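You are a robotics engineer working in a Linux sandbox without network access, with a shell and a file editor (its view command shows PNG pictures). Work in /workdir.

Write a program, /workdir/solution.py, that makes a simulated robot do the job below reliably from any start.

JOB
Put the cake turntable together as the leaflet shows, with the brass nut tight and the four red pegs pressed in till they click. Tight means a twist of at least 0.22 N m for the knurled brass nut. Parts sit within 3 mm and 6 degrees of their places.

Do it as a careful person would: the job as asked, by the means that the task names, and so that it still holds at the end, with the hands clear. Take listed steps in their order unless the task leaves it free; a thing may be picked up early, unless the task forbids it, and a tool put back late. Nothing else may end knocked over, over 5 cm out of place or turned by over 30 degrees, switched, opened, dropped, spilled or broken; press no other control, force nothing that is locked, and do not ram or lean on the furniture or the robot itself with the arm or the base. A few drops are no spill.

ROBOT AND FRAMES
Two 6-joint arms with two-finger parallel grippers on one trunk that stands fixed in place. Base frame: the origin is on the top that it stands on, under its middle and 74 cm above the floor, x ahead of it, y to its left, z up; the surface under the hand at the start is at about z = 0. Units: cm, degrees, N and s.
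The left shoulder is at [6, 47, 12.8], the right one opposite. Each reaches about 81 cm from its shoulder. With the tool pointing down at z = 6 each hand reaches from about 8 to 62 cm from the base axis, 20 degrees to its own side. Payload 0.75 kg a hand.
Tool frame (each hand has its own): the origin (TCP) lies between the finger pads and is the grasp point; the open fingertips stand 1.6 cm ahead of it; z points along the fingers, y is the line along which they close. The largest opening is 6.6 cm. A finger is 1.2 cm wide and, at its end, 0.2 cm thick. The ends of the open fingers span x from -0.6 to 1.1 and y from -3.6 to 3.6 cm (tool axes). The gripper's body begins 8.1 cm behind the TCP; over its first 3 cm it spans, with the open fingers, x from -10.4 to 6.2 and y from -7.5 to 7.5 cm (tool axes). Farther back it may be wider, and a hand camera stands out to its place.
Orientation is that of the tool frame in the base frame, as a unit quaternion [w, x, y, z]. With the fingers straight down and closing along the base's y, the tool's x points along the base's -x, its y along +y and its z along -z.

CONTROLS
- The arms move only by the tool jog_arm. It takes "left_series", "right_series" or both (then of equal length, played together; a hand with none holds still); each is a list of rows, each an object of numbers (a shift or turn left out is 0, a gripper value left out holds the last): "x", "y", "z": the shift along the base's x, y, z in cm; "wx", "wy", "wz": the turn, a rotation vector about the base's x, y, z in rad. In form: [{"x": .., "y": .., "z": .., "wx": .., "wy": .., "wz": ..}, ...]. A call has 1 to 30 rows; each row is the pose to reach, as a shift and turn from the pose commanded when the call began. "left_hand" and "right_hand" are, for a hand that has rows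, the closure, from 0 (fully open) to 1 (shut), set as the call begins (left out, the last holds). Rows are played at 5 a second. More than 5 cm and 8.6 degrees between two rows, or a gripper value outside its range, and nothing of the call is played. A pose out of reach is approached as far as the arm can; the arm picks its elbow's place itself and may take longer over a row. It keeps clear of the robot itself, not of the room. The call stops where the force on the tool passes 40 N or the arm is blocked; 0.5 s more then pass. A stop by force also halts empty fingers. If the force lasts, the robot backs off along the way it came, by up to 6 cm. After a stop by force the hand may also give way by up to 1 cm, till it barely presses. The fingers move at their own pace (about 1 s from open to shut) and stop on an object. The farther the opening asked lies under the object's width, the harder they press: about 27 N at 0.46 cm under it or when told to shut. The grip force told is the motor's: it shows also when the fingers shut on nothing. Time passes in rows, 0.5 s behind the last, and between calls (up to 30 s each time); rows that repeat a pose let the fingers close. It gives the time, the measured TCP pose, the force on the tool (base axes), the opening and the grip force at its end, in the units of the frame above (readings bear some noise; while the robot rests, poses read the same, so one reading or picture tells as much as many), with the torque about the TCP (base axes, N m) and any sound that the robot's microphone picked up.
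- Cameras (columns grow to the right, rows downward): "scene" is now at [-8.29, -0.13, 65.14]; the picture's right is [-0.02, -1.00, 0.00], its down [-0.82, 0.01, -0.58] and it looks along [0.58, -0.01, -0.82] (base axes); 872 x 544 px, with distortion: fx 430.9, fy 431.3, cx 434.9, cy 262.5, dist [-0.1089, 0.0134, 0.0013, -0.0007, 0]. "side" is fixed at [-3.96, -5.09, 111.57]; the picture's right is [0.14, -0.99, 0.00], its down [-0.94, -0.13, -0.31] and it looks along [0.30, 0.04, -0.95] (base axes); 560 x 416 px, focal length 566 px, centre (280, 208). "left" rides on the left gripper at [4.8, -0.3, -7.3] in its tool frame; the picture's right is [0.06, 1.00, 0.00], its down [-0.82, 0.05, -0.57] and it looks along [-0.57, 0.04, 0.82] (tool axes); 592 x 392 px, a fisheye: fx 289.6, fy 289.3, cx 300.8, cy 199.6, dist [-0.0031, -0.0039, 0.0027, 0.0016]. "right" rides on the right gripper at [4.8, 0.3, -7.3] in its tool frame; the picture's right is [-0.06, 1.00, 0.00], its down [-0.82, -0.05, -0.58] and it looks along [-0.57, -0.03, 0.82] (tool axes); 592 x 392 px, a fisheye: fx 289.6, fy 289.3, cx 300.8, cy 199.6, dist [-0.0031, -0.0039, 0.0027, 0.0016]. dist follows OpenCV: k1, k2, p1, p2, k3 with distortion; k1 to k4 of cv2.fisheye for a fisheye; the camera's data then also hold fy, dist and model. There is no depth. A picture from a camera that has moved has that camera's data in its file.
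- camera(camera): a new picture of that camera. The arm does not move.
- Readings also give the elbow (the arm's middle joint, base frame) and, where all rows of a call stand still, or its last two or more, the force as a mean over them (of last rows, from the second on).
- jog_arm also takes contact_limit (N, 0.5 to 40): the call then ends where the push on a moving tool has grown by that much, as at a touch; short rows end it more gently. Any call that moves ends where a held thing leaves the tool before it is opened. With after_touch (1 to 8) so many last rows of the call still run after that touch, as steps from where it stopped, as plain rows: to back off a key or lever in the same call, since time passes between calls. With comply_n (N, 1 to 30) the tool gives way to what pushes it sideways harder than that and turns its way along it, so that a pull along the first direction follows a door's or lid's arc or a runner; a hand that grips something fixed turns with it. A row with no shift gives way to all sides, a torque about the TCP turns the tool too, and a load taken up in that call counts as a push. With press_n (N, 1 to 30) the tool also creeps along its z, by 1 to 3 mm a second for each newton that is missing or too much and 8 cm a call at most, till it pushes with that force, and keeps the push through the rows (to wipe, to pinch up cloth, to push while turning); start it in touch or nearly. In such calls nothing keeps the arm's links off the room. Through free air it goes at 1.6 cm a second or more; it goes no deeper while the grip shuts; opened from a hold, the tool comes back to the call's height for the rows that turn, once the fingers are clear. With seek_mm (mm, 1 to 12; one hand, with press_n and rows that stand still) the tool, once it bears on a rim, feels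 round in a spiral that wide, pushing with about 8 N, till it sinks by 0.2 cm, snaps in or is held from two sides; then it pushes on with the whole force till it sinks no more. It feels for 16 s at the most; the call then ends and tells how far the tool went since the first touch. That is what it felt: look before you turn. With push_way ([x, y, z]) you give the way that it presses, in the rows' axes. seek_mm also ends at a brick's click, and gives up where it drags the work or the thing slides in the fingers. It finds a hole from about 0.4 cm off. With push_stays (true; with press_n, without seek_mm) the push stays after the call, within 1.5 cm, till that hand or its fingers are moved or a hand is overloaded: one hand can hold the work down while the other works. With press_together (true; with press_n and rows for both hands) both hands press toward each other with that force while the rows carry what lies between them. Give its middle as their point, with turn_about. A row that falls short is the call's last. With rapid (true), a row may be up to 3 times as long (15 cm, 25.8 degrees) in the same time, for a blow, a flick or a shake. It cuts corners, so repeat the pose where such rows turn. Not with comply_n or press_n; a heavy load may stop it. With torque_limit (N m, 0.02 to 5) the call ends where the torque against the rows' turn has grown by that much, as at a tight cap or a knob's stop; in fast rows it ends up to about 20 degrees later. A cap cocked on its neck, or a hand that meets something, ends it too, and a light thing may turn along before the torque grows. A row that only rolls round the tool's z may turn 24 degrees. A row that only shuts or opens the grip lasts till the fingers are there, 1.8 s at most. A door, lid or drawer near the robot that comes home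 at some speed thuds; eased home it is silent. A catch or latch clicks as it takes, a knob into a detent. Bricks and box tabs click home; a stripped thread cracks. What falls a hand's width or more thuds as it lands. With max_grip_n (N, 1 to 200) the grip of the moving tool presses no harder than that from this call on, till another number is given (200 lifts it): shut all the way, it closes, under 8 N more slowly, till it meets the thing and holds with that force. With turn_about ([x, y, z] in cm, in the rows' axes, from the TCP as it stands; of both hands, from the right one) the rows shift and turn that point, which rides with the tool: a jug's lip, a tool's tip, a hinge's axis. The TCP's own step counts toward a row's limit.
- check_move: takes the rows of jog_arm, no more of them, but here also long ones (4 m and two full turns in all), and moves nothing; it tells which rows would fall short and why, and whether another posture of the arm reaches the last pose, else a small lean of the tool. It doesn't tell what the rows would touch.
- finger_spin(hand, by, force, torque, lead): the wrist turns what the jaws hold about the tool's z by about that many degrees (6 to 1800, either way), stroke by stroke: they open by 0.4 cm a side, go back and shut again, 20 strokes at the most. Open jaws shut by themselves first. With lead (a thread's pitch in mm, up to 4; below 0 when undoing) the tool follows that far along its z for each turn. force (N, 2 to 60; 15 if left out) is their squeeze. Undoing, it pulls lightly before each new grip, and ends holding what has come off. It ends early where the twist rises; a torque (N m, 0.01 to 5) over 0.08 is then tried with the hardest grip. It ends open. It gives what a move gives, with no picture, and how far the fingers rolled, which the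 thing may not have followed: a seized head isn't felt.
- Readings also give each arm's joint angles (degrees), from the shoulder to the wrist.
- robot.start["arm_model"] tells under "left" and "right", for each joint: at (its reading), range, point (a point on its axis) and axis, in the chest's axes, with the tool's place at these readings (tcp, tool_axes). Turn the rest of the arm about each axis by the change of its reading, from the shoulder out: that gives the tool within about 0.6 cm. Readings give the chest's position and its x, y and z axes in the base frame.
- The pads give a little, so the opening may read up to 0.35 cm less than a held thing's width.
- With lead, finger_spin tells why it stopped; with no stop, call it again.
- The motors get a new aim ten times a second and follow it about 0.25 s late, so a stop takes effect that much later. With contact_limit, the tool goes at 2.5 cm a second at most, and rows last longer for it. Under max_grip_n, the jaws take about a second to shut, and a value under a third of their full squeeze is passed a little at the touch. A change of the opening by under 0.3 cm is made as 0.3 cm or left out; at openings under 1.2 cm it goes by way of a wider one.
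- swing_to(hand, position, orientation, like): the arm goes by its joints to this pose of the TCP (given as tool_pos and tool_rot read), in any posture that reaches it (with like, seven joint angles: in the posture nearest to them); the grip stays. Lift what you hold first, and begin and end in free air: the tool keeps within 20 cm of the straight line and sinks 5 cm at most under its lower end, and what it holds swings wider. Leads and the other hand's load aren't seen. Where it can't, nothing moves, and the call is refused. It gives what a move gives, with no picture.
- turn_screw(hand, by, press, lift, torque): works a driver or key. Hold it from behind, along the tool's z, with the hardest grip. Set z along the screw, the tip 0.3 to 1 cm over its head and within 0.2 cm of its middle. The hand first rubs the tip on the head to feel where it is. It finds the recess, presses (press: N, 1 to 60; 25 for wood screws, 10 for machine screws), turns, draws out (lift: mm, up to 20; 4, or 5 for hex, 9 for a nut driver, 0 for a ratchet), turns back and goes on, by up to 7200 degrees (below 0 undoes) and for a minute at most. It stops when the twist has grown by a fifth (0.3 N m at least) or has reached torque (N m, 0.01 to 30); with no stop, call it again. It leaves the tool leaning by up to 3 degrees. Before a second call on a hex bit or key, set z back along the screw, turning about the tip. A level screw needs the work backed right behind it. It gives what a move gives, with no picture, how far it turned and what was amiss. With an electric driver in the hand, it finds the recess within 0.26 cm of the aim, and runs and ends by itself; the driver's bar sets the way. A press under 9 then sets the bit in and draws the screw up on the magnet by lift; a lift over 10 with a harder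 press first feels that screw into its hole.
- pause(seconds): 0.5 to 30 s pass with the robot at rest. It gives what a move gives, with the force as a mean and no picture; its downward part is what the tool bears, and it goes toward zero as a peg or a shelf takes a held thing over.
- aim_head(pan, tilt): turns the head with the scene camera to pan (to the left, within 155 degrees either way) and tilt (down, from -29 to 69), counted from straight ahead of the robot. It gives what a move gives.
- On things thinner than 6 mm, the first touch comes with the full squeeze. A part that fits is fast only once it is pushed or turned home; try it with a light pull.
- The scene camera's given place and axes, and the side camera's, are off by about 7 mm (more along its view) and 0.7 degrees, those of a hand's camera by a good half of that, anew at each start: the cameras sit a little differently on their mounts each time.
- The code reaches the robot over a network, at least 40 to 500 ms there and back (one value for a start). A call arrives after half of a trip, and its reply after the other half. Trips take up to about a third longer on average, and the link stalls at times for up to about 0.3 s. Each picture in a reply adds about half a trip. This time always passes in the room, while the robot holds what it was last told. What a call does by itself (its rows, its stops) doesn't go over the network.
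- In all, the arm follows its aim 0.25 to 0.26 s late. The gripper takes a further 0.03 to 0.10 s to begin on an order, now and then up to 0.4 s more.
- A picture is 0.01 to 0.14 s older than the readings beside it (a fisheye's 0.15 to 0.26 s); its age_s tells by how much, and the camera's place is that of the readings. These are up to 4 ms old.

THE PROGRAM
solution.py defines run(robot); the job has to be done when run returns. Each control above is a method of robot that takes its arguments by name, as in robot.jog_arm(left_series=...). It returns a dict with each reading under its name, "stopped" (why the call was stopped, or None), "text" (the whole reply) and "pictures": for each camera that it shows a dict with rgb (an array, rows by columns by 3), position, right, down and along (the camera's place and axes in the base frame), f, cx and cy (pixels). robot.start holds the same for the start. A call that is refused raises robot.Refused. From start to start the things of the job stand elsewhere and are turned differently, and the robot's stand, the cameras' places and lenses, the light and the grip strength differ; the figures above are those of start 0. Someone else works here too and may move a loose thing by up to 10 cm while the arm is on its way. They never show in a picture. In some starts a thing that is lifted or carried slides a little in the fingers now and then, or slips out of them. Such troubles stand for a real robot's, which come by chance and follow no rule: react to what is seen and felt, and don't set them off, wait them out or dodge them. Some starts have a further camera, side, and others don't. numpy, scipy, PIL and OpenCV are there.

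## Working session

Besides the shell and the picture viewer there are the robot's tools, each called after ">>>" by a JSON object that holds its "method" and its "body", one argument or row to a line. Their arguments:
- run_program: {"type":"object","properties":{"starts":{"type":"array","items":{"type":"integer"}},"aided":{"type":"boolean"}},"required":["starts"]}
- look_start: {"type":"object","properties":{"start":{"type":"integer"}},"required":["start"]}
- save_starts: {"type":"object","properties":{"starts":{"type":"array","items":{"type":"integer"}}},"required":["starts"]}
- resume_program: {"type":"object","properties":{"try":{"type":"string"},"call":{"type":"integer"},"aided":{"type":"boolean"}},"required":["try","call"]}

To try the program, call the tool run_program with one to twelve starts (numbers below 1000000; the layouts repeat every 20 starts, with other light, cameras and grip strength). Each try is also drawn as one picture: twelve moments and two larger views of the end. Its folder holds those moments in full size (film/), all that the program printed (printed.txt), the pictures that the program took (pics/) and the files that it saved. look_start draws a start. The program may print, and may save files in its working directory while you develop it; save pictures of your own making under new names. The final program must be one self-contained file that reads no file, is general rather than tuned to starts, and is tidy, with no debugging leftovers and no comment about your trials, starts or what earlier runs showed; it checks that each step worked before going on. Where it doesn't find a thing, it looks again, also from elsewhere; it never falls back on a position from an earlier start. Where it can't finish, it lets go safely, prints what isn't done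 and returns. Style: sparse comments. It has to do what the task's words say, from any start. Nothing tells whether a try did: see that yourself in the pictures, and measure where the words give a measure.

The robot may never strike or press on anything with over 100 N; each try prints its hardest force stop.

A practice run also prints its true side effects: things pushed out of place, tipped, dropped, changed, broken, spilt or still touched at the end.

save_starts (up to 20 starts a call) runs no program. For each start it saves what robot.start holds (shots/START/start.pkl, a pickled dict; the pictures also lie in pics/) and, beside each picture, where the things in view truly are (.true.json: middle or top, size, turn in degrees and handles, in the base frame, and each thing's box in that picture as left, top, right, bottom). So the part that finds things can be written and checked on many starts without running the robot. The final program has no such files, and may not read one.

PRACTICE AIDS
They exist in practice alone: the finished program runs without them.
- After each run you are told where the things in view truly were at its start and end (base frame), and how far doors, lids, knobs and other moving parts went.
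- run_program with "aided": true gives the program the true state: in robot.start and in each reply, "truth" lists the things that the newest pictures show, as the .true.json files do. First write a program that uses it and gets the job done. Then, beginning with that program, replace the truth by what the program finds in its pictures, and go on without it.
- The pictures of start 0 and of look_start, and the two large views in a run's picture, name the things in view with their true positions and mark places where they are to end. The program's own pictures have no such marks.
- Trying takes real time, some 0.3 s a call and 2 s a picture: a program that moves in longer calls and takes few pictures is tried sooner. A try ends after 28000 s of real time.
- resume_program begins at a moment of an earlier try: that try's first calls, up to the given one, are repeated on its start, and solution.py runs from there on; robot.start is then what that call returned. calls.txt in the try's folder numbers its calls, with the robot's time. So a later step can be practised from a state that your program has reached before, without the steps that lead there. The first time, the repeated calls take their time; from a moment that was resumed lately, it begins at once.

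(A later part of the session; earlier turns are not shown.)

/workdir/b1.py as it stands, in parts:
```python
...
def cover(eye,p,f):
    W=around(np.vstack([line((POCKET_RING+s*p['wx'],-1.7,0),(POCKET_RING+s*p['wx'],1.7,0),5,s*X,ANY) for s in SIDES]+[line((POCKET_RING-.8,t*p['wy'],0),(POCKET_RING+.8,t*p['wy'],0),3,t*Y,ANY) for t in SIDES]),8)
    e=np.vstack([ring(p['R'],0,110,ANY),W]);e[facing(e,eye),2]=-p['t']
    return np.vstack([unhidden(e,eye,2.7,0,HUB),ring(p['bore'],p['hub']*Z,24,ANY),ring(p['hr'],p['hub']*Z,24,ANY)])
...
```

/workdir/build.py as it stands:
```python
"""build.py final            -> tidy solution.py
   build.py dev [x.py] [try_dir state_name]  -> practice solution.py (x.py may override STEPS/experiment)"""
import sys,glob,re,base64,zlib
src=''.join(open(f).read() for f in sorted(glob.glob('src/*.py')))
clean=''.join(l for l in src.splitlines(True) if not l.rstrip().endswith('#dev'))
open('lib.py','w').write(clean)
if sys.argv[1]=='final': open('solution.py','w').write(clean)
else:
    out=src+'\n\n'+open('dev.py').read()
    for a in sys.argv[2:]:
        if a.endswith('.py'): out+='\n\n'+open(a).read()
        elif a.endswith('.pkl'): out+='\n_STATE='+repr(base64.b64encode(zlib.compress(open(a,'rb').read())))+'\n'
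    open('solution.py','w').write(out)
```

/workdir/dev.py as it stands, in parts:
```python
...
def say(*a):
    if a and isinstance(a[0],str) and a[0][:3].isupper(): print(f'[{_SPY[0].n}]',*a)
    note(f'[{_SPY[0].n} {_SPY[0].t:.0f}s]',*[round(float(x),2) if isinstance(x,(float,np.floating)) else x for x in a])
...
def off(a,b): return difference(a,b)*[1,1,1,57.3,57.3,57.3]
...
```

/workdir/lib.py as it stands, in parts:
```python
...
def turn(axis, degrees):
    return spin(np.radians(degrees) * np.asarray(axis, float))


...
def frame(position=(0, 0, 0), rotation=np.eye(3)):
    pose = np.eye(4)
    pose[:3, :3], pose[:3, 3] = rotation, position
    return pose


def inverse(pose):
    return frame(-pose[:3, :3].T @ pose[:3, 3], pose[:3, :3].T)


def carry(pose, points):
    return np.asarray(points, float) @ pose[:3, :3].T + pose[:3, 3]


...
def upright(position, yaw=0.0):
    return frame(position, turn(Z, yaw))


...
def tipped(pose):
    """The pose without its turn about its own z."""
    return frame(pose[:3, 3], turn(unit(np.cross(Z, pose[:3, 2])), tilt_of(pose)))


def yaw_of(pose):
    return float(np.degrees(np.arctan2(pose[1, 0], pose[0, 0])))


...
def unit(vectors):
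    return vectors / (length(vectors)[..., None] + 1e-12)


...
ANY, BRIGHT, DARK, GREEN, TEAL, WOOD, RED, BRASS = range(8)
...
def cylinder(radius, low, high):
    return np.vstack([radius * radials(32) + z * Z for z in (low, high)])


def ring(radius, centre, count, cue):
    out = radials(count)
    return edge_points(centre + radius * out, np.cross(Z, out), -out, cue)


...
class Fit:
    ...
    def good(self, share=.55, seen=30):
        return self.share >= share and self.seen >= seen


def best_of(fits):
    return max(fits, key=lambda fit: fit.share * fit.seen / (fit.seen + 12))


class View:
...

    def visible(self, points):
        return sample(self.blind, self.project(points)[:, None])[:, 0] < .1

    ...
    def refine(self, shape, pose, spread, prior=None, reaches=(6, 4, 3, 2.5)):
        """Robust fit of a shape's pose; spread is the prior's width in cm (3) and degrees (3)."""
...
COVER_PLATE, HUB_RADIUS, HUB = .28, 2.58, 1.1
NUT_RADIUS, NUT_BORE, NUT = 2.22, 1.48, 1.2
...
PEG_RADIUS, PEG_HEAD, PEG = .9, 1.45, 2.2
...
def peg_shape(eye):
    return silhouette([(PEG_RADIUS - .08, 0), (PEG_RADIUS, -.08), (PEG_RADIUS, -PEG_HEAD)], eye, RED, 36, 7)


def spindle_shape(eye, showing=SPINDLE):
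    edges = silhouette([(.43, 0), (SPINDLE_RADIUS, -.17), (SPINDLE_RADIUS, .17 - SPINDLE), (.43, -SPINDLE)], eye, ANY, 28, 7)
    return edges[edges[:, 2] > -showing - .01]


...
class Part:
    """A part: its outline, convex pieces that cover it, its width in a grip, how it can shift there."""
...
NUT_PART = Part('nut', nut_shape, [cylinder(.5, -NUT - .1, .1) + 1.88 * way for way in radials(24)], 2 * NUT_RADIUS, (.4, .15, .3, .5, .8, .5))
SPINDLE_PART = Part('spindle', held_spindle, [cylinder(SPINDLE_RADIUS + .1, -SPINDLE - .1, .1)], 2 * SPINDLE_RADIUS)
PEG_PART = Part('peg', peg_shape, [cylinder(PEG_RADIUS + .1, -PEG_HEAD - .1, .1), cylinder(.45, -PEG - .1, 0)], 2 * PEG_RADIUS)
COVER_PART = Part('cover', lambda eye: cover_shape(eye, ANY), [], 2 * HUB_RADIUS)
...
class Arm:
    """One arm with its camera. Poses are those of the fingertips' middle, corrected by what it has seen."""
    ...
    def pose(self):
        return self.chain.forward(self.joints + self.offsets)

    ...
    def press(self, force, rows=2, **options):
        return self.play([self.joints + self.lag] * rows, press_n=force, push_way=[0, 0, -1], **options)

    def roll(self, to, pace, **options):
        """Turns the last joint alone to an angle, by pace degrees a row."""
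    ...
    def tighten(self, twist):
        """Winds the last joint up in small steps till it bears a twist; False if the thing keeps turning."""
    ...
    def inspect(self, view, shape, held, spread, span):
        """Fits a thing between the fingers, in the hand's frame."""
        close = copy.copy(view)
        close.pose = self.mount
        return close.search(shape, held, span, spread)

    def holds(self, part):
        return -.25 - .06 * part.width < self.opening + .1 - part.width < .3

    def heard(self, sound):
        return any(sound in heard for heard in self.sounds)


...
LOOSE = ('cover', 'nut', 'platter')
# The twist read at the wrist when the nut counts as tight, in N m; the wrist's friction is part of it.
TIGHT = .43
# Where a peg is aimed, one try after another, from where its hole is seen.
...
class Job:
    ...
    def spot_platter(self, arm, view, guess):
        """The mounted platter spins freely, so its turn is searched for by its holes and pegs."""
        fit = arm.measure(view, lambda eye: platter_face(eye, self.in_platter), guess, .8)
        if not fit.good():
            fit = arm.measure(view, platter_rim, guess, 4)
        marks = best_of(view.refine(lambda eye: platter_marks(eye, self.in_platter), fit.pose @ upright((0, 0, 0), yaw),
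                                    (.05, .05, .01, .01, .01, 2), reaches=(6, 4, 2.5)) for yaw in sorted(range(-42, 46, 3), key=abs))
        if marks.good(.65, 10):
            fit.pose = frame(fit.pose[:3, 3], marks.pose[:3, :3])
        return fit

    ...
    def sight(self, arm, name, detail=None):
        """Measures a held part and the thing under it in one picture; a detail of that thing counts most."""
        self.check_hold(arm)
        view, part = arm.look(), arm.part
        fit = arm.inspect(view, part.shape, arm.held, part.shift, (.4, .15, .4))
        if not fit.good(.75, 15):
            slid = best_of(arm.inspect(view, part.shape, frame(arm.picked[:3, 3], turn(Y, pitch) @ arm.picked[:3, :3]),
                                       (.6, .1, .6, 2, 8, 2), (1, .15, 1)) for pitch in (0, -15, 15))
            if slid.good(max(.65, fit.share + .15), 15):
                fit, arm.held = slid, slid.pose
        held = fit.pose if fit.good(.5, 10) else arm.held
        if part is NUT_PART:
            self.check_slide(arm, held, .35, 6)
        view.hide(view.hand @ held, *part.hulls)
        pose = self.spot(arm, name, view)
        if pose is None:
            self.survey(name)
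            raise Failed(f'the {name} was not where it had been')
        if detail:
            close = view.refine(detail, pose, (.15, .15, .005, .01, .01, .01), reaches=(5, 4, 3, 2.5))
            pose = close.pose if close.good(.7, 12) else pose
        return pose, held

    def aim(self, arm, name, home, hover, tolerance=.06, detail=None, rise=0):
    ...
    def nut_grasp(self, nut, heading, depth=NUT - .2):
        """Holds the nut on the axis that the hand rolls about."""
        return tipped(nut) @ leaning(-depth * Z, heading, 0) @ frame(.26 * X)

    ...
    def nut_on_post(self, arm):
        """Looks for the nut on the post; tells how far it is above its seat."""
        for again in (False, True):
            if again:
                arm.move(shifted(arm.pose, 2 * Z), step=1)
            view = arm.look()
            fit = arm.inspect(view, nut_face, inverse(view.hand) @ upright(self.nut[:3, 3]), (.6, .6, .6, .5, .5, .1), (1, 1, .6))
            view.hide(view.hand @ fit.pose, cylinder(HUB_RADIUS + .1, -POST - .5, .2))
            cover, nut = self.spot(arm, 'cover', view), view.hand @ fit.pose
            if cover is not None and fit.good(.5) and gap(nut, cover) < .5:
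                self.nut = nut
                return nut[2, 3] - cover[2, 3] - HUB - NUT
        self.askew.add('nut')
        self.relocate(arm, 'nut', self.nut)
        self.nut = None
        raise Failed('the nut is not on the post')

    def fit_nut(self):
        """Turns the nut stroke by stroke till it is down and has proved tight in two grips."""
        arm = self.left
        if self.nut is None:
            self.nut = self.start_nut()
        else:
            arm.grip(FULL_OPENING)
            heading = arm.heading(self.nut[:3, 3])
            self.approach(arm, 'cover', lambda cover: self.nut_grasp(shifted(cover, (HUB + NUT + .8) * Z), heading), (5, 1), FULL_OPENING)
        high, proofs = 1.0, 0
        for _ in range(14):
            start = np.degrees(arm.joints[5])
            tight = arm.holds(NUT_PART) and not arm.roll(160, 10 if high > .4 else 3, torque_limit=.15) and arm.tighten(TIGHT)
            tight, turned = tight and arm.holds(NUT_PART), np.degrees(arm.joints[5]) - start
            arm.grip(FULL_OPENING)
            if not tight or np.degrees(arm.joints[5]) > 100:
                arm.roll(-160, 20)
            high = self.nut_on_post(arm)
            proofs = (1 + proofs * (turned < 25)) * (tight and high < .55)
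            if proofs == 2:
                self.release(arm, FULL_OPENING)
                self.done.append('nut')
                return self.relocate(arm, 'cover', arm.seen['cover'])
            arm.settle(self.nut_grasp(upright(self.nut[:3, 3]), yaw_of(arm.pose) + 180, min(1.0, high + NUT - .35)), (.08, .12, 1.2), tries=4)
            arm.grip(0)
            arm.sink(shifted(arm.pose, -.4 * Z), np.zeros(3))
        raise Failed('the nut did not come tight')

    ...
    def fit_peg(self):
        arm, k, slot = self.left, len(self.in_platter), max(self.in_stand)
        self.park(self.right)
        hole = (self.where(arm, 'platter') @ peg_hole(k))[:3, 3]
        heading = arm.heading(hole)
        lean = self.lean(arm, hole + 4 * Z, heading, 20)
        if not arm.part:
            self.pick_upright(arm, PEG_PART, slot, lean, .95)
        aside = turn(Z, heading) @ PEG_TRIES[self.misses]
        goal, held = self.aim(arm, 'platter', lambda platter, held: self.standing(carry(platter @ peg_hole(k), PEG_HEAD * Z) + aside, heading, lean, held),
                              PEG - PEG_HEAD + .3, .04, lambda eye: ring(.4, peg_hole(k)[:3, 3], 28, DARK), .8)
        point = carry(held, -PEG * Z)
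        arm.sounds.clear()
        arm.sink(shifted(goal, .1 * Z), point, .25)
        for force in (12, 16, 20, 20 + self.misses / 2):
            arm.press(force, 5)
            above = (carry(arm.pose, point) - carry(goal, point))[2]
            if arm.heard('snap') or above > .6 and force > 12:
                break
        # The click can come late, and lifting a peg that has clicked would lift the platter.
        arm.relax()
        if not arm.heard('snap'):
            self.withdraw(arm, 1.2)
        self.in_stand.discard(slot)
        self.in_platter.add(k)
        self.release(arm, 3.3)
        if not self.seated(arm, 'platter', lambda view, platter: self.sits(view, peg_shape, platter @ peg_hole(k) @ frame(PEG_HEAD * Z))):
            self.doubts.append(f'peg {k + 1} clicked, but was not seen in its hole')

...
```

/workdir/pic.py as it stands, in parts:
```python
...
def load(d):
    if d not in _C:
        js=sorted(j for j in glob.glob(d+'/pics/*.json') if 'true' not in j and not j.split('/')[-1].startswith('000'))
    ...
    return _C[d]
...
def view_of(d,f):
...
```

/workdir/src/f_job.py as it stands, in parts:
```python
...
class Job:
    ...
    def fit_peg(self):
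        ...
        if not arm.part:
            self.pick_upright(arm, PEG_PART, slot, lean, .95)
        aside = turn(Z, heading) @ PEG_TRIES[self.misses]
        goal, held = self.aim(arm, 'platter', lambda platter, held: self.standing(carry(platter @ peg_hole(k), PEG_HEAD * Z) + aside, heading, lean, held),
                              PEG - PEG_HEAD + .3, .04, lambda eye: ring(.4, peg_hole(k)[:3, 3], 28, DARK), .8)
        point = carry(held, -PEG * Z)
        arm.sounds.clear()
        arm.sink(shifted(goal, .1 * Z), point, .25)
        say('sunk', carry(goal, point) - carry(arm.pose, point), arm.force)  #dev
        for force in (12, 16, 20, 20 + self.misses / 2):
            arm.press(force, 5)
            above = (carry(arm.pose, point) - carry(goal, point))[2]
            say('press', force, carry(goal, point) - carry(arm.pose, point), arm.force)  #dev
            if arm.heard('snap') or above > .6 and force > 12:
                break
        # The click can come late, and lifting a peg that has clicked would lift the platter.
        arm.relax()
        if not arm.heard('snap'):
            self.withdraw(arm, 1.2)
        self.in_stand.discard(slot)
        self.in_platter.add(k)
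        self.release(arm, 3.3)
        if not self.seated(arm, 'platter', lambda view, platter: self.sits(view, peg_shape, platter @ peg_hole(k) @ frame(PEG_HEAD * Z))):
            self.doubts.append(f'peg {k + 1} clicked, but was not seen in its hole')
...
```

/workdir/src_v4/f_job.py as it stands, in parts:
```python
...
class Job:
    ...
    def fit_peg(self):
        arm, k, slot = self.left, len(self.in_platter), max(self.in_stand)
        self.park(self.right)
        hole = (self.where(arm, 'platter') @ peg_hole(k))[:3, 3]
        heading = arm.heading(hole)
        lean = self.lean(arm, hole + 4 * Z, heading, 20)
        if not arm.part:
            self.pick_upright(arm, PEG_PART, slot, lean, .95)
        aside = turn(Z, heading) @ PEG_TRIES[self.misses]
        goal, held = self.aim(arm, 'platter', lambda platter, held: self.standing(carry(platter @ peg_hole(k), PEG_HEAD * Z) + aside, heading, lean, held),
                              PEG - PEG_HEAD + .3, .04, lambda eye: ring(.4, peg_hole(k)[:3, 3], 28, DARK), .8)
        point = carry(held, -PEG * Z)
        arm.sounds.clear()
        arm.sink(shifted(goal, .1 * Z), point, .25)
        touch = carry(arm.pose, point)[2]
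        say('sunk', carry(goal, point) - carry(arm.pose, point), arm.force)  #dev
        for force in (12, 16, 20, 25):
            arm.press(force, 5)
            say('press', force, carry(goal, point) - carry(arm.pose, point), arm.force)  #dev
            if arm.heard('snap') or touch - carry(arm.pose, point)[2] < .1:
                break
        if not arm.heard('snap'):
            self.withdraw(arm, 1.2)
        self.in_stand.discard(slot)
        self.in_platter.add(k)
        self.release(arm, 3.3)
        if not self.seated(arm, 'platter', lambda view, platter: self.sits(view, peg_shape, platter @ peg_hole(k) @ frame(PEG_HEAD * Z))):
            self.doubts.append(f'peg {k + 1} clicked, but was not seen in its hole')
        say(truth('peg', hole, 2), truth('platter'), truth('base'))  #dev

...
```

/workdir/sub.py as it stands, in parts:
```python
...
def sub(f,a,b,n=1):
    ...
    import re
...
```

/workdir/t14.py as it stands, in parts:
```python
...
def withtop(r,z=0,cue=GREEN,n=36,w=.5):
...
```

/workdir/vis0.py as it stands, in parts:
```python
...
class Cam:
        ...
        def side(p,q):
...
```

View /workdir/m1.png

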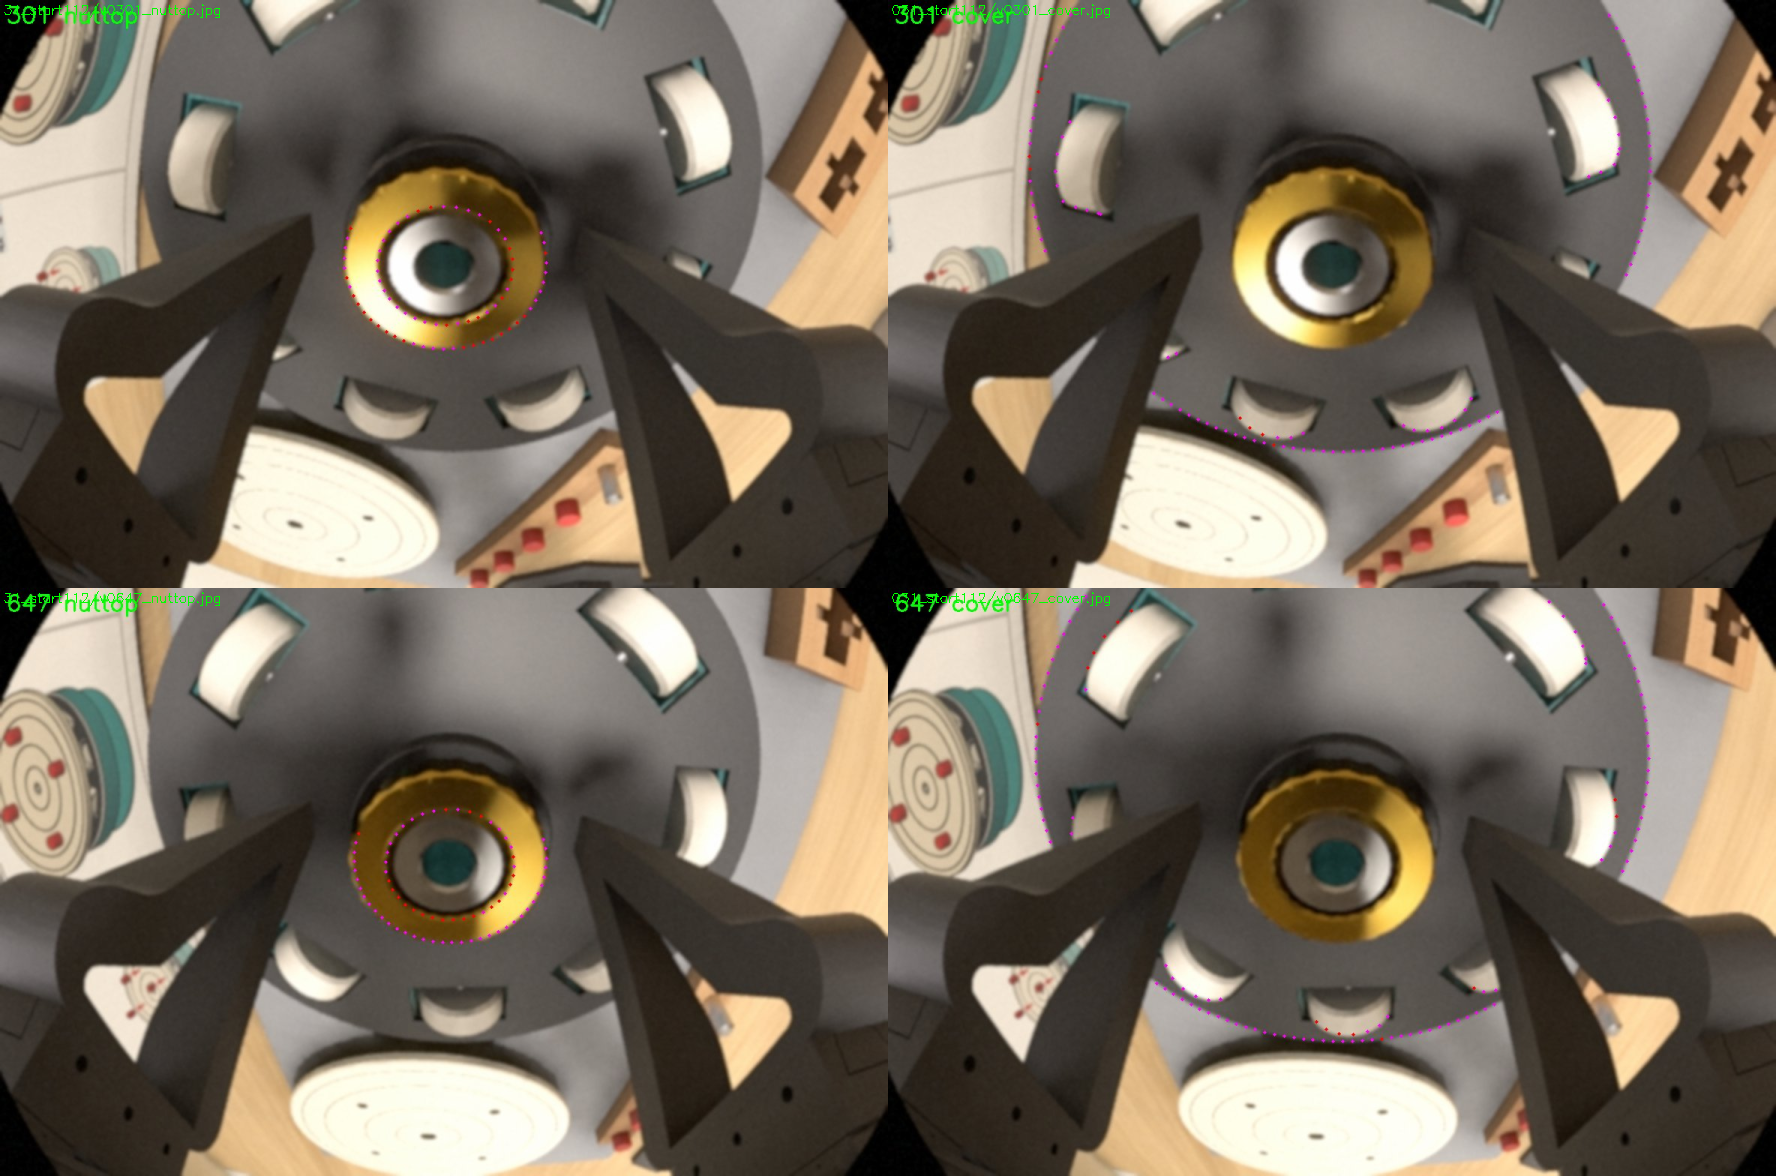

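```bash
cd /workdir; cat > t16.py <<'EOF'
from pic import *
R=[]
for d in sorted(glob.glob('runs/03[01]*')):
    F,L,js=load(d);c=0
    for fh in F:
        if fh['name']!='nuttop': continue
        fp=[f for f in F if f['n']==fh['n'] and f['name']=='cover'];c+=1
        if not fp or c>7: continue
        fp=fp[0];T=L[fh['n']]['r'].get('truth') or []
        s=[t for t in T if 'nut' in t['name']]
        if not s: continue
        C=fp['hand']@inverse(fh['hand']);v=view_of(d,fh);v.pose=C@v.pose;nut=C@fh['poses'][0];cov=fp['poses'][0]
        true=(s[0]['centre'][2]+np.mean(s[0]['foot_top_z']))/2-9.38
        v.rgb=255*(v.rgb/255)**2.2
        f=v.refine(nut_face,nut,(.6,.6,.6,.5,.5,.1))
        ray=nut[:3,3]-v.pose[:3,3];t=(cov-nut)[:2,3]@ray[:2]/(ray[:2]@ray[:2])
        h=lambda z:z-cov[2,3]-2.3-true
        u=unit(ray[:2])
        R.append([int(d[-3:]),h(nut[2,3]),h(f.pose[2,3]),h(nut[2,3]+t*ray[2]),(nut-cov)[:2,3]@u,(f.pose-cov)[:2,3]@u,f.share,true])
R=np.array(R);print(R[:,1:].mean(0),R[:,1:].std(0),R[:,1:].min(0),R[:,1:].max(0),sep='\n')
for s in np.unique(R[:,0]): print(R[R[:,0]==s].mean(0))
EOF
python3 t16.py; for d in runs/03[01]*; do echo -n "${d: -3} "; grep -E "stroke|tighten" $d/said.txt | awk '/stroke/{printf "| %s %s %s ", $4,$5,$6} /tighten/{printf "t%s ", $5}' | cut -c1-230; echo; done | grep .
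```

```text
[ 0.19  0.16  0.03 -0.1  -0.07  0.8   0.22]
[0.11 0.09 0.11 0.08 0.07 0.06 0.2 ]
[ 0.03  0.05 -0.37 -0.37 -0.34  0.6   0.02]
[1.1  1.05 0.67 0.11 0.11 0.92 0.62]
[100.     0.22   0.15  -0.07  -0.19  -0.13   0.77   0.22]
[101.     0.22   0.19   0.    -0.12  -0.1    0.79   0.22]
[102.     0.12   0.15   0.08  -0.02  -0.03   0.77   0.22]
[103.     0.17   0.13   0.05  -0.08  -0.03   0.78   0.22]
[104.     0.21   0.17   0.08  -0.07  -0.04   0.79   0.22]
[105.     0.19   0.14  -0.03  -0.14  -0.1    0.74   0.16]
[106.     0.11   0.12  -0.01  -0.07  -0.06   0.72   0.22]
[107.     0.14   0.11   0.09  -0.03   0.     0.77   0.22]
[108.     0.13   0.19   0.05  -0.05  -0.07   0.84   0.22]
[109.     0.2    0.19  -0.02  -0.14  -0.12   0.77   0.22]
[110.     0.14   0.14   0.06  -0.05  -0.04   0.81   0.25]
[111.     0.35   0.27   0.01  -0.21  -0.16   0.86   0.29]
[112.     0.28   0.21   0.    -0.16  -0.12   0.83   0.16]
[113.     0.15   0.14   0.06  -0.05  -0.04   0.85   0.22]
[114.     0.18   0.14   0.15  -0.01   0.01   0.79   0.25]
[115.     0.23   0.21   0.01  -0.13  -0.11   0.77   0.2 ]
[116.     0.14   0.12   0.08  -0.03   0.     0.77   0.22]
[117.     0.15   0.18   0.08  -0.05  -0.07   0.82   0.16]
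[118.     0.13   0.13  -0.03  -0.11  -0.1    0.79   0.25]
[119.     0.18   0.19   0.02  -0.11  -0.1    0.82   0.22]
[120.     0.16   0.09   0.06  -0.06  -0.01   0.82   0.24]
[121.     0.21   0.13   0.02  -0.13  -0.05   0.86   0.22]
[122.     0.19   0.14  -0.04  -0.14  -0.1    0.85   0.22]
[123.     0.2    0.18  -0.    -0.12  -0.11   0.76   0.22]
100 | 158.04 4.32 0.05 | 319.33 4.32 0.04 | 319.25 4.32 0.06 t0.3 t0.42 t0.45 | 284.0 4.32 0.45 t0.45 | 0.03 4.35 0.45 
101 | 158.78 4.51 0.0 | 318.88 4.51 0.04 | 319.36 4.33 0.08 t0.34 t0.38 t0.47 | 305.57 4.29 0.47 t0.4 t0.43 t0.45 | 1.89 4.51 0.45 
102 | 158.56 4.52 0.04 | 317.54 4.32 0.06 | 319.77 4.32 0.06 t0.37 t0.39 t0.4 t0.41 t0.45 | 298.15 4.32 0.45 t0.38 t0.44 | 6.83 4.32 0.44 
103 | 157.65 4.52 0.07 | 317.86 4.33 0.04 | 318.95 4.32 0.06 t0.37 t0.43 t0.45 | 297.28 4.33 0.45 t0.36 t0.44 | 6.15 4.32 0.44 
104 | 158.67 4.51 0.09 | 318.85 4.51 0.02 | 319.38 4.33 0.06 t0.35 t0.38 t0.38 t0.4 t0.37 t0.41 t0.45 | 300.08 4.33 0.45 t0.38 t0.41 t0.47 | 11.47 4.33 0.47 
105 | 159.06 4.48 0.1 | 318.75 4.51 0.08 | 318.93 4.51 0.09 t0.32 t0.35 t0.37 t0.4 t0.42 t0.44 | 298.93 4.3 0.44 t0.33 t0.09 t0.2 t0.18 t0.13 t0.24 t0.42 t0.36 | 12.38 4.3 0.36 t0.14 t0.2 t0.24 t0.12 t0.28 t0.29 t0.37 t0.39 | 12.47 4.
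106 | 158.96 4.51 0.02 | 317.84 4.33 0.06 | 320.22 4.33 0.08 t0.41 t0.41 t0.42 t0.45 | 299.52 4.33 0.45 t0.35 t0.41 t0.41 t0.51 | 9.23 4.33 0.51 
107 | 158.88 4.52 0.05 | 318.8 4.52 0.05 | 319.68 4.33 0.02 t0.34 t0.4 t0.46 | 299.9 4.33 0.46 t0.43 t0.41 t0.37 t0.4 t0.43 t0.48 | 12.05 4.33 0.48 
108 | 159.47 4.3 0.04 | 317.67 4.34 0.04 | 317.75 4.3 0.02 t0.38 t0.35 t0.39 t0.41 t0.43 t0.44 | 277.75 4.3 0.44 t0.51 | 0.83 4.51 0.51 
109 | 158.63 4.33 0.07 | 317.51 4.33 0.03 | 320.65 4.35 0.01 t0.32 t0.34 t0.44 | 283.41 4.33 0.44 t0.47 | 0.81 4.4 0.47 
110 | 160.47 4.53 -0.02 | 318.39 4.32 0.06 | 320.47 4.32 0.09 | 318.48 4.32 0.04 t0.33 t0.41 t0.41 t0.4 t0.45 | 147.03 4.32 0.45 t0.39 t0.48 | 0.61 4.32 0.48 
111 | 0.0 5.76 0.03 | 319.94 4.33 0.08 | 319.03 4.31 0.03 | 319.04 4.31 0.03 t0.33 t0.4 t0.41 t0.4 t0.42 t0.46 | 121.87 4.31 0.46 t0.39 t0.41 t0.47 | 0.28 4.33 0.47 
112 | 157.86 4.51 0.09 | 317.71 4.51 0.05 | 318.66 4.29 0.04 t0.29 t0.38 t0.48 | 305.01 4.33 0.48 t0.32 t0.28 t0.07 t0.12 t0.07 t0.11 t0.37 t0.39 | 13.92 4.33 0.39 t0.22 t0.22 t0.23 t0.15 t0.24 t0.24 t0.31 t0.31 | 15.44 4.33 0.31 t0.3
113 | 163.57 4.53 0.1 | 317.17 4.3 0.03 | 320.75 4.33 0.03 t0.36 t0.39 t0.38 t0.47 | 293.61 4.33 0.47 t0.46 | 3.53 4.33 0.46 
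114 | 158.02 4.5 0.05 | 319.07 4.32 0.06 | 319.7 4.34 0.09 | 318.29 4.32 0.06 t0.37 t0.43 t0.42 t0.42 t0.45 | 127.84 4.34 0.45 t0.35 t0.44 | 0.81 4.37 0.44 
115 | 158.06 4.32 0.09 | 319.32 4.32 0.06 | 319.51 4.32 0.01 t0.3 t0.38 t0.4 t0.39 t0.45 | 266.03 4.32 0.45 t0.33 t0.38 t0.43 t0.46 | 13.0 4.32 0.46 
116 | 156.8 4.32 0.05 | 317.81 4.32 0.08 | 320.43 4.32 0.03 t0.32 t0.41 t0.47 | 284.03 4.32 0.47 t0.41 t0.37 t0.49 | 0.89 4.36 0.49 
117 | 157.4 4.5 0.05 | 319.08 4.5 0.06 | 319.04 4.31 0.07 t0.11 t0.12 t0.08 t0.11 t0.13 t0.19 t0.21 t0.21 | 232.04 4.31 0.21 t0.29 t0.34 t0.38 t0.4 t0.36 t0.36 t0.31 t0.3 | 72.33 4.48 0.3 t0.27 t0.21 t0.27 t0.37 t0.3 t0.38 t0.41 t0.39
118 | 159.45 4.32 0.02 | 318.1 4.32 0.04 | 319.37 4.32 0.06 | 317.93 4.32 0.08 t0.36 t0.39 t0.42 t0.42 t0.48 | 127.44 4.32 0.48 t0.38 t0.54 | 0.54 4.35 0.54 
119 | 158.85 4.32 0.07 | 318.47 4.32 0.06 | 320.25 4.32 0.06 t0.38 t0.38 t0.45 | 278.44 4.32 0.45 t0.37 t0.48 | 0.59 4.45 0.48 
120 | 159.53 4.34 -0.01 | 319.18 4.34 0.03 | 319.01 4.35 0.03 | 319.57 4.34 0.06 t0.35 t0.38 t0.45 | 108.81 4.34 0.45 t0.4 t0.44 | 0.58 4.34 0.44 
121 | 159.37 4.33 0.06 | 318.71 4.31 0.07 | 318.36 4.29 0.05 t0.32 t0.35 t0.45 | 276.7 4.31 0.45 t0.45 | 1.35 4.51 0.45 
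122 | 157.79 4.52 0.04 | 318.77 4.32 0.07 | 319.24 4.32 0.05 | 0.0 4.78 0.42 t0.24 t0.43 t0.47 | 299.98 4.32 0.47 t0.37 t0.48 | 10.09 4.32 0.48 
123 | 157.62 4.51 0.08 | 318.03 4.32 0.04 | 319.26 4.3 0.05 t0.35 t0.41 t0.42 t0.44 | 299.79 4.32 0.44 t0.34 t0.38 t0.43 t0.45 | 8.63 4.32 0.45 
```

```bash
cd /workdir; for s in 031_start117 031_start122 030_start105; do echo $s; awk '/===== fit_nut/{c++} /===== fit_spindle/{c=0} c>=1' runs/$s/said.txt | grep -E "stroke|\] nut |#|TROUBLE|=====" | cut -c1-130 | sed 's/stopped in row//; s/the torque grew by the amount asked/T/' | head -34; done
```

```text
031_start117
[193 282s] ===== fit_nut
[209 307s] nut sunk 0.94 [-0.03  0.12  3.11] [([37.2, 3.0, 10.0], -75.0, 0)] [([37.2, 3.0, 5.7], -90.0, 0)]
[210 312s] stroke 157.4 4.5 0.05 [ -7.4   9.4 -10.1]
[213 317s] nut [ 0.07 -0.11  3.12] 71 0.82 [([37.2, 3.0, 9.9], 127.0, 0)] [([37.2, 3.0, 5.7], -90.0, 0)]
[220 333s] stroke 319.08 4.5 0.06 [  9.4 -14.3   5.3]
[223 338s] nut [0.09 0.03 2.73] 71 0.85 [([37.2, 3.0, 9.7], 170.0, 0)] [([37.2, 3.0, 5.7], -90.0, 0)]
[228 351s] stroke 319.04 4.31 0.07 [  6.2 -11.7   5.3]
[231 357s] nut [ 0.09 -0.    2.59] 72 0.75 [([37.2, 3.0, 9.6], -141.0, 0)] [([37.2, 3.0, 5.7], -90.0, 0)]
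   # 240 jog_arm [' 16 (left hand): T']
[248 397s] stroke 232.04 4.31 0.21 [ 1.1 -2.5  1.4]
[251 401s] nut [0.05 0.02 2.45] 71 0.87 [([37.0, 3.1, 9.4], -17.0, 0)] [([37.0, 3.1, 5.7], -91.0, 0)]
   # 257 jog_arm [' 24 (left hand): T']
[265 422s] stroke 72.33 4.48 0.3 [  8.  -11.5   7.7]
[268 425s] nut [ 0.09 -0.11  2.56] 72 0.83 [([37.0, 3.1, 9.4], -85.0, 0)] [([37.0, 3.1, 5.7], -91.0, 0)]
   # 275 jog_arm [' 4 (left hand): T']
[283 442s] stroke 13.13 4.31 0.39 [ 4.6 -7.8  3.3]
[286 445s] nut [0.07 0.01 2.42] 71 0.83 [([37.0, 3.1, 9.4], -86.0, 0)] [([37.0, 3.1, 5.7], -91.0, 0)]
   # 293 jog_arm [' 4 (left hand): T']
[301 462s] stroke 12.3 4.31 0.48 [-5.4  7.3 -3. ]
[303 464s] nut [-0.01 -0.04  2.44] 72 0.78 [([37.0, 3.1, 9.4], -86.0, 0)] [([37.0, 3.1, 5.7], -91.0, 0)]
   # 310 jog_arm [' 3 (left hand): T']
[313 476s] stroke 0.92 4.31 0.58 [-8.5  8.3  0. ]
[315 478s] nut [-0.02  0.03  2.42] 71 0.8 [([37.0, 3.1, 9.4], -87.0, 0)] [([37.0, 3.1, 5.7], -91.0, 0)]
031_start122
[240 372s] ===== fit_nut
[260 406s] nut sunk 0.91 [ 0.05 -0.01  2.92] [([38.8, 5.2, 10.0], -105.0, 0)] [([38.8, 5.2, 5.7], -84.0, 0)]
[261 411s] stroke 157.79 4.52 0.04 [-9.2 13.2 -5.8]
[264 417s] nut [ 0.16 -0.04  2.96] 72 0.81 [([38.8, 5.2, 9.9], 97.0, 0)] [([38.8, 5.2, 5.7], -84.0, 0)]
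[272 438s] stroke 318.77 4.32 0.07 [ 13.5 -18.6   0.6]
[275 444s] nut [ 0.18 -0.11  2.85] 73 0.85 [([38.7, 5.2, 9.7], 150.0, 0)] [([38.7, 5.2, 5.7], -84.0, 0)]
[282 461s] stroke 319.24 4.32 0.05 [ 6.3 -9.4  0.7]
[285 467s] nut [ 0.21 -0.13  2.69] 73 0.84 [([38.7, 5.2, 9.6], -172.0, 0)] [([38.7, 5.2, 5.7], -84.0, 0)]
[291 476s] stroke 0.0 4.78 0.42 [  9.7 -12.1   5.3]
[294 478s] nut [ 0.06 -0.11  2.7 ] 73 0.88 [([38.7, 5.2, 9.6], -172.0, 0)] [([38.7, 5.2, 5.7], -84.0, 0)]
   # 302 jog_arm [' 3 (left hand): T']
[305 499s] stroke 299.98 4.32 0.47 [-1.2  0.3  0.4]
[308 505s] nut [ 0.04 -0.07  2.51] 72 0.89 [([38.7, 5.2, 9.4], -119.0, 0)] [([38.7, 5.2, 5.7], -84.0, 0)]
   # 314 jog_arm [' 5 (left hand): T']
[316 518s] stroke 10.09 4.32 0.48 [ 0.3 -2.4  0.8]
[318 519s] nut [ 0.07 -0.14  2.54] 73 0.84 [([38.7, 5.2, 9.4], -119.0, 0)] [([38.7, 5.2, 5.7], -84.0, 0)]
030_start105
[227 319s] ===== fit_nut
[245 347s] nut sunk 0.88 [-0.02  0.1   3.06] [([40.4, 5.9, 10.0], -110.0, 0)] [([40.4, 5.9, 5.7], -80.0, 0)]
[246 351s] stroke 159.06 4.48 0.1 [-5.8  6.7 -4.4]
[249 357s] nut [ 0.07 -0.12  3.09] 73 0.81 [([40.4, 5.9, 9.9], 90.0, 0)] [([40.4, 5.9, 5.7], -80.0, 0)]
[256 372s] stroke 318.75 4.51 0.08 [  8.8 -13.    1.5]
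[259 378s] nut [ 0.06 -0.03  2.73] 73 0.74 [([40.4, 5.9, 9.7], 131.0, 0)] [([40.4, 5.9, 5.7], -80.0, 0)]
[263 390s] stroke 318.93 4.51 0.09 [ 1.1 -2.6  3. ]
[266 395s] nut [ 0.01 -0.17  2.63] 73 0.81 [([40.4, 5.9, 9.6], 173.0, 0)] [([40.4, 5.9, 5.7], -80.0, 0)]
   # 274 jog_arm [' 11 (left hand): T']
[280 430s] stroke 298.93 4.3 0.44 [-1.4  0.6  0. ]
[283 435s] nut [ 0.01 -0.17  2.53] 73 0.85 [([40.4, 5.9, 9.4], -119.0, 0)] [([40.4, 5.9, 5.7], -80.0, 0)]
   # 290 jog_arm [' 3 (left hand): T']
[298 452s] stroke 12.38 4.3 0.36 [-4.9  5.2  0.8]
[301 454s] nut [ 0.01 -0.16  2.53] 73 0.81 [([40.4, 5.9, 9.4], -120.0, 0)] [([40.4, 5.9, 5.7], -80.0, 0)]
   # 308 jog_arm [' 3 (left hand): T']
[316 471s] stroke 12.47 4.3 0.39 [ 7.3 -9.3  4.3]
[319 474s] nut [ 0.02 -0.17  2.54] 73 0.79 [([40.4, 5.9, 9.4], -120.0, 0)] [([40.4, 5.9, 5.7], -80.0, 0)]
   # 322 jog_arm [' 3 (left hand): T']
[330 487s] stroke 12.07 4.34 0.35 [ 2.4 -3.3  1.2]
[333 489s] nut [ 0.02 -0.16  2.55] 73 0.86 [([40.4, 5.9, 9.4], -120.0, 0)] [([40.4, 5.9, 5.7], -80.0, 0)]
   # 336 jog_arm [' 3 (left hand): T']
[344 502s] stroke 13.07 4.3 0.42 [-0.4  0.  -0.2]
[347 504s] nut [ 0.02 -0.16  2.54] 74 0.84 [([40.4, 5.9, 9.4], -120.0, 0)] [([40.4, 5.9, 5.7], -80.0, 0)]
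   # 352 jog_arm [' 3 (left hand): T']
[360 518s] stroke 10.44 4.38 0.12 [ 0.6 -1.2  0.3]
[363 521s] nut [ 0.03 -0.15  2.54] 74 0.8 [([40.4, 5.9, 9.4], -120.0, 0)] [([40.4, 5.9, 5.7], -80.0, 0)]
   # 366 jog_arm [' 3 (left hand): T']
[374 533s] stroke 11.25 4.34 0.19 [ 5.5 -7.2  1.6]
[377 536s] nut [ 0.02 -0.16  2.55] 74 0.82 [([40.4, 5.9, 9.4], -121.0, 0)] [([40.4, 5.9, 5.7], -80.0, 0)]
   # 384 jog_arm [' 3 (left hand): T']
[392 553s] stroke 7.09 4.44 0.28 [ 4.9 -7.3  2.7]
[395 555s] nut [ 0.03 -0.15  2.54] 74 0.84 [([40.4, 5.9, 9.4], -121.0, 0)] [([40.4, 5.9, 5.7], -80.0, 0)]
   # 401 jog_arm [' 3 (left hand): T']
[409 571s] stroke 12.83 4.3 0.36 [  9.9 -12.5   6.7]
```

```bash
cd /workdir; cat > /tmp/e.py <<'EOF'
from sub import *
sub(S, """def spindle_shape(eye, showing""", """def held_peg(eye):
    \"\"\"With the near edge of its top face, which tells how the peg has tipped.\"\"\"
    top = ring(PEG_RADIUS - .07, 0, 36, GREEN)
    return np.vstack([peg_shape(eye), top[unit(top[:, :3]) @ unit(eye * [1, 1, 0]) > .5]])


def spindle_shape(eye, showing""")
sub(S, "PEG_PART = Part('peg', peg_shape, [cylinder(PEG_RADIUS + .1, -PEG_HEAD - .1, .1), cylinder(.45, -PEG - .1, 0)], 2 * PEG_RADIUS)",
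       "PEG_PART = Part('peg', held_peg, [cylinder(PEG_RADIUS + .1, -PEG_HEAD - .1, .1), cylinder(.45, -PEG - .1, 0)],\n                2 * PEG_RADIUS, (.3, .1, .3, 1, 10, 1))")
sub(V, """    def visible(self, points):""", """    def linear(self):
        \"\"\"The view in linear light, where blur does not move an edge toward its dark side.\"\"\"
        view = copy.copy(self)
        view.rgb = 255 * (self.rgb / 255) ** 2.2
        return view

    def visible(self, points):""")
sub(J, """        fit = arm.inspect(view, part.shape, arm.held, part.shift, (.4, .15, .4))
        if not fit.good(.75, 15):
            slid = best_of(arm.inspect(view, part.shape, frame(""", """        close = view.linear() if part is PEG_PART else view
        fit = arm.inspect(close, part.shape, arm.held, part.shift, (.4, .15, .4))
        if not fit.good(.75, 15):
            slid = best_of(arm.inspect(close, part.shape, frame(""")
sub(J, """            close = view.refine(detail, pose, (.15, .15, .005, .01, .01, .01), reaches=(5, 4, 3, 2.5))
            say('detail', off(close.pose, pose)[:2], close.seen, close.share)  #dev
            pose = close.pose if close.good(.7, 12) else pose
""", """            fit = view.refine(detail, pose, (.15, .15, .005, .01, .01, .01), reaches=(5, 4, 3, 2.5))
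            say('detail', off(fit.pose, pose)[:2], fit.seen, fit.share)  #dev
            pose = fit.pose if fit.good(.7, 12) else pose
""")
sub(J, "if marks.good(.65, 10):", "if marks.good(.65, 10) or marks.good(.5, 25):")
sub(J, """        say('sunk', carry(goal, point) - carry(arm.pose, point), arm.force)  #dev
        for force in (12, 16, 20, 20 + self.misses / 2):
            arm.press(force, 5)
            above = (carry(arm.pose, point) - carry(goal, point))[2]
            say('press', force, carry(goal, point) - carry(arm.pose, point), arm.force)  #dev
            if arm.heard('snap') or above > .6 and force > 12:
                break
""", """        touch = carry(arm.pose, point)[2]
        say('sunk', carry(goal, point) - carry(arm.pose, point), arm.force)  #dev
        for force in (12, 16, 20, 23):
            arm.press(force, 5)
            say('press', force, carry(goal, point) - carry(arm.pose, point), arm.force)  #dev
            if arm.heard('snap') or force > 12 and touch - carry(arm.pose, point)[2] < .15:
                break
""")
sub(J, """                self.nut = nut
                return nut[2, 3] - cover[2, 3] - HUB - NUT
""", """                ray = (nut - view.pose)[:3, 3]
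                top = nut[2, 3] + ray[2] * ((cover - nut)[:2, 3] @ ray[:2]) / (ray[:2] @ ray[:2])
                self.nut = upright((*cover[:2, 3], top))
                say('high', top - cover[2, 3] - HUB - NUT)  #dev
                return top - cover[2, 3] - HUB - NUT
""")
sub(J, """        high, proofs = 1.0, 0
""", """        high, proofs, slips = 1.0, 0, 0
""")
sub(J, """            tight = arm.holds(NUT_PART) and not arm.roll(160, 10 if high > .4 else 3, torque_limit=.15) and arm.tighten(TIGHT)
            tight, turned = tight and arm.holds(NUT_PART), np.degrees(arm.joints[5]) - start
""", """            stopped = arm.holds(NUT_PART) and not arm.roll(160, 10 if high > .3 else 3, torque_limit=.15)
            tight = stopped and arm.tighten(max(TIGHT, TIGHT + .07 - .025 * slips)) and arm.holds(NUT_PART)
            turned, slips = np.degrees(arm.joints[5]) - start, slips + (stopped and not tight)
""")
sub(J, "proofs = (1 + proofs * (turned < 25)) * (tight and high < .55)", "proofs = proofs * (turned < 25) + (tight and high < .4)")
sub(J, "self.nut_grasp(upright(self.nut[:3, 3]), yaw_of(arm.pose) + 180, min(1.0, high + NUT - .35))", "self.nut_grasp(self.nut, yaw_of(arm.pose) + 180, min(.9, high + NUT - .32))")
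sub(J, "# The twist read at the wrist when the nut counts as tight, in N m; the wrist's friction is part of it.\nTIGHT = .43",
       "# The least twist read at the wrist when the nut counts as tight, in N m; the wrist's friction is part of it.\nTIGHT = .36")
EOF
PYTHONPATH=. python3 /tmp/e.py; python3 build.py dev; cat > t17.py <<'EOF'
from t14 import *
class A: pass
R=[];first={}
for c in CS:
    v=copy.copy(c['v']);v.rgb=v.rgb.astype(np.float32);v.blind=v.blind.astype(np.float32);v.log=np.log(v.rgb+14)
    arm=A();arm.mount=inverse(c['hand'])@v.pose;h=inverse(c['hand'])@c['peg']
    key=(c['d'],round(float(h[0,0]),1))
    if c['tilt']<3: first[c['d']]=h
    h0=first.get(c['d'],h)@frame((.05,0,.08))
    f=Arm.inspect(arm,v.linear(),held_peg,h0,PEG_PART.shift,(.4,.15,.4));how=0
    if not f.good(.75,15):
        s=best_of(Arm.inspect(arm,v.linear(),held_peg,frame(h0[:3,3],turn(Y,p)@h0[:3,:3]),(.6,.1,.6,2,8,2),(1,.15,1)) for p in (0,-15,15));how=1
        if s.good(max(.65,f.share+.15),15): f=s;how=2
    peg=c['hand']@f.pose
    hd=yaw_of(c['hand'])+180;e=turn(Z,-hd)@(carry(peg,-1.1*Z)-c['hole']-c['rel']);ax=turn(Z,-hd)@peg[:3,2]
    R.append([int(c['d']),*e,np.degrees(ax[0]),c['tilt'],f.share,how])
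R=np.array(R);g=R[(R[:,5]<4)&(abs(R[:,3])<.4)]
print(g.mean(0),g.std(0),np.percentile(g,[2,98],axis=0),sep='\n');print(R[R[:,5]>=5][::2])
EOF
python3 t17.py
```

```text
[111.11  -0.02  -0.01  -0.     1.76   1.4    0.87   0.02]
[6.88 0.07 0.08 0.12 1.28 0.67 0.05 0.13]
[[100.    -0.16  -0.21  -0.26   0.23   0.     0.77   0.  ]
 [123.     0.13   0.12   0.23   5.92   3.     0.97   0.  ]]
[[113.    -0.07  -0.21   0.01   4.59   5.     0.97   0.  ]
 [118.    -0.04  -0.09  -0.16   4.11   5.     0.86   0.  ]
 [118.    -0.01  -0.04  -0.07   5.37   6.     0.81   0.  ]
 [118.     0.05  -0.01  -0.04   4.66   6.     0.89   0.  ]
 [118.     0.02  -0.04  -0.06   5.2    7.     0.83   0.  ]
 [118.     0.05   0.05  -0.01   9.67  13.     0.74   1.  ]
 [118.     0.09   0.05  -0.07   9.77  13.     0.73   1.  ]
 [118.    -0.03   0.11  -0.05  10.79  14.     0.76   0.  ]
 [118.     0.02   0.03  -0.13  10.52  13.     0.7    1.  ]
 [118.     0.1    0.05  -0.21   4.71   7.     0.86   0.  ]
 [118.     0.03   0.02   0.06   2.54   5.     0.86   0.  ]
 [118.     0.06  -0.06  -0.04   4.01   6.     0.89   0.  ]
 [118.     0.03   0.04  -0.15   5.41   7.     0.89   0.  ]
 [118.     0.15  -0.07  -0.15   5.39   8.     0.86   0.  ]
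 [118.     0.09  -0.12  -0.05   3.29   5.     0.89   0.  ]
 [118.     0.18  -0.08  -0.11   5.56   8.     0.95   0.  ]
 [118.     0.12  -0.04   0.04   3.48   6.     0.95   0.  ]
 [118.     0.18   0.01   0.07   3.71   6.     0.89   0.  ]]
```

```bash
cd /workdir; cat > t17.py <<'EOF'
from t14 import *
class A: pass
def go(shape,shift,mode):
    R=[];first={}
    for c in CS:
        v=copy.copy(c['v']);v.rgb=v.rgb.astype(np.float32);v.blind=v.blind.astype(np.float32);v.log=np.log(v.rgb+14)
        arm=A();arm.mount=inverse(c['hand'])@v.pose;h=inverse(c['hand'])@c['peg']
        if c['tilt']<3: first[c['d']]=h
        h0=first.get(c['d'],h)@frame((.05,0,.08))
        if mode==1:
            v=v.linear();v.rgb[...,1]=255*(v.rgb[...,1]/255)**.6
        else: v=v.linear()
        f=Arm.inspect(arm,v,shape,h0,shift,(.4,.15,.4));how=0
        if not f.good(.75,15):
            s=best_of(Arm.inspect(arm,v,shape,frame(h0[:3,3],turn(Y,p)@h0[:3,:3]),(.6,.1,.6,2,8,2),(1,.15,1)) for p in (0,-15,15));how=1
            if s.good(max(.65,f.share+.15),15): f=s;how=2
        peg=c['hand']@f.pose
        hd=yaw_of(c['hand'])+180;e=turn(Z,-hd)@(carry(peg,-1.1*Z)-c['hole']-c['rel']);ax=turn(Z,-hd)@peg[:3,2]
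        R.append([int(c['d']),*e,np.degrees(ax[0]),c['tilt'],f.share,how])
    R=np.array(R);g=R[(R[:,5]<4)&(abs(R[:,3])<.4)];b=R[R[:,5]>=5]
    print(g.mean(0)[1:],g.std(0)[[1,4]],np.percentile(g[:,4],[2,90,98]),'tipped',(b[:,5]-b[:,4]).mean().round(1),(b[:,5]-b[:,4]).max().round(1),b[:,1].mean().round(2))
for r,w,s in ((.83,.5,10),(.83,.5,3),(.83,.8,3),(.83,.2,3),(.86,.5,3)):
    print(r,w,s,end=' ');go(withtop(r,w=w),(.3,.1,.3,1,s,1),0)
EOF
time python3 t17.py
```

```text
0.83 0.5 10 [-0.02 -0.01 -0.    1.76  1.4   0.87  0.02] [0.07 1.28] [0.23 3.   5.92] tipped 2.2 3.5 0.06
0.83 0.5 3 [-0.02 -0.01 -0.    1.53  1.4   0.87  0.02] [0.07 0.84] [0.17 2.43 3.33] tipped 2.5 4.7 0.07
0.83 0.8 3 [-0.01 -0.01 -0.    1.43  1.4   0.91  0.01] [0.07 0.69] [0.15 2.28 3.06] tipped 2.5 4.7 0.07
0.83 0.2 3 [-0.02 -0.01 -0.    1.53  1.4   0.87  0.02] [0.07 0.84] [0.02 2.5  3.35] tipped 2.6 4.7 0.07
0.86 0.5 3 [-0.02 -0.01  0.    2.24  1.4   0.86  0.02] [0.07 0.7 ] [0.9  3.15 3.81] tipped 2.1 6.7 0.06
real	1m28.882s
user	1m27.841s
sys	0m1.151s
```

```bash
cd /workdir; cat > /tmp/e.py <<'EOF'
from sub import *
sub(S, "(.3, .1, .3, 1, 10, 1))", "(.3, .1, .3, 1, 3, 1))")
sub(S, "unit(eye * [1, 1, 0]) > .5]", "unit(eye * [1, 1, 0]) > .6]")
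sub(J, """        point = carry(held, -PEG * Z)
        arm.sounds.clear()
""", """        arm.held, point = held, carry(held, -PEG * Z)
        arm.sounds.clear()
""")
EOF
PYTHONPATH=. python3 /tmp/e.py; python3 build.py dev
```

```text
(no output)
```

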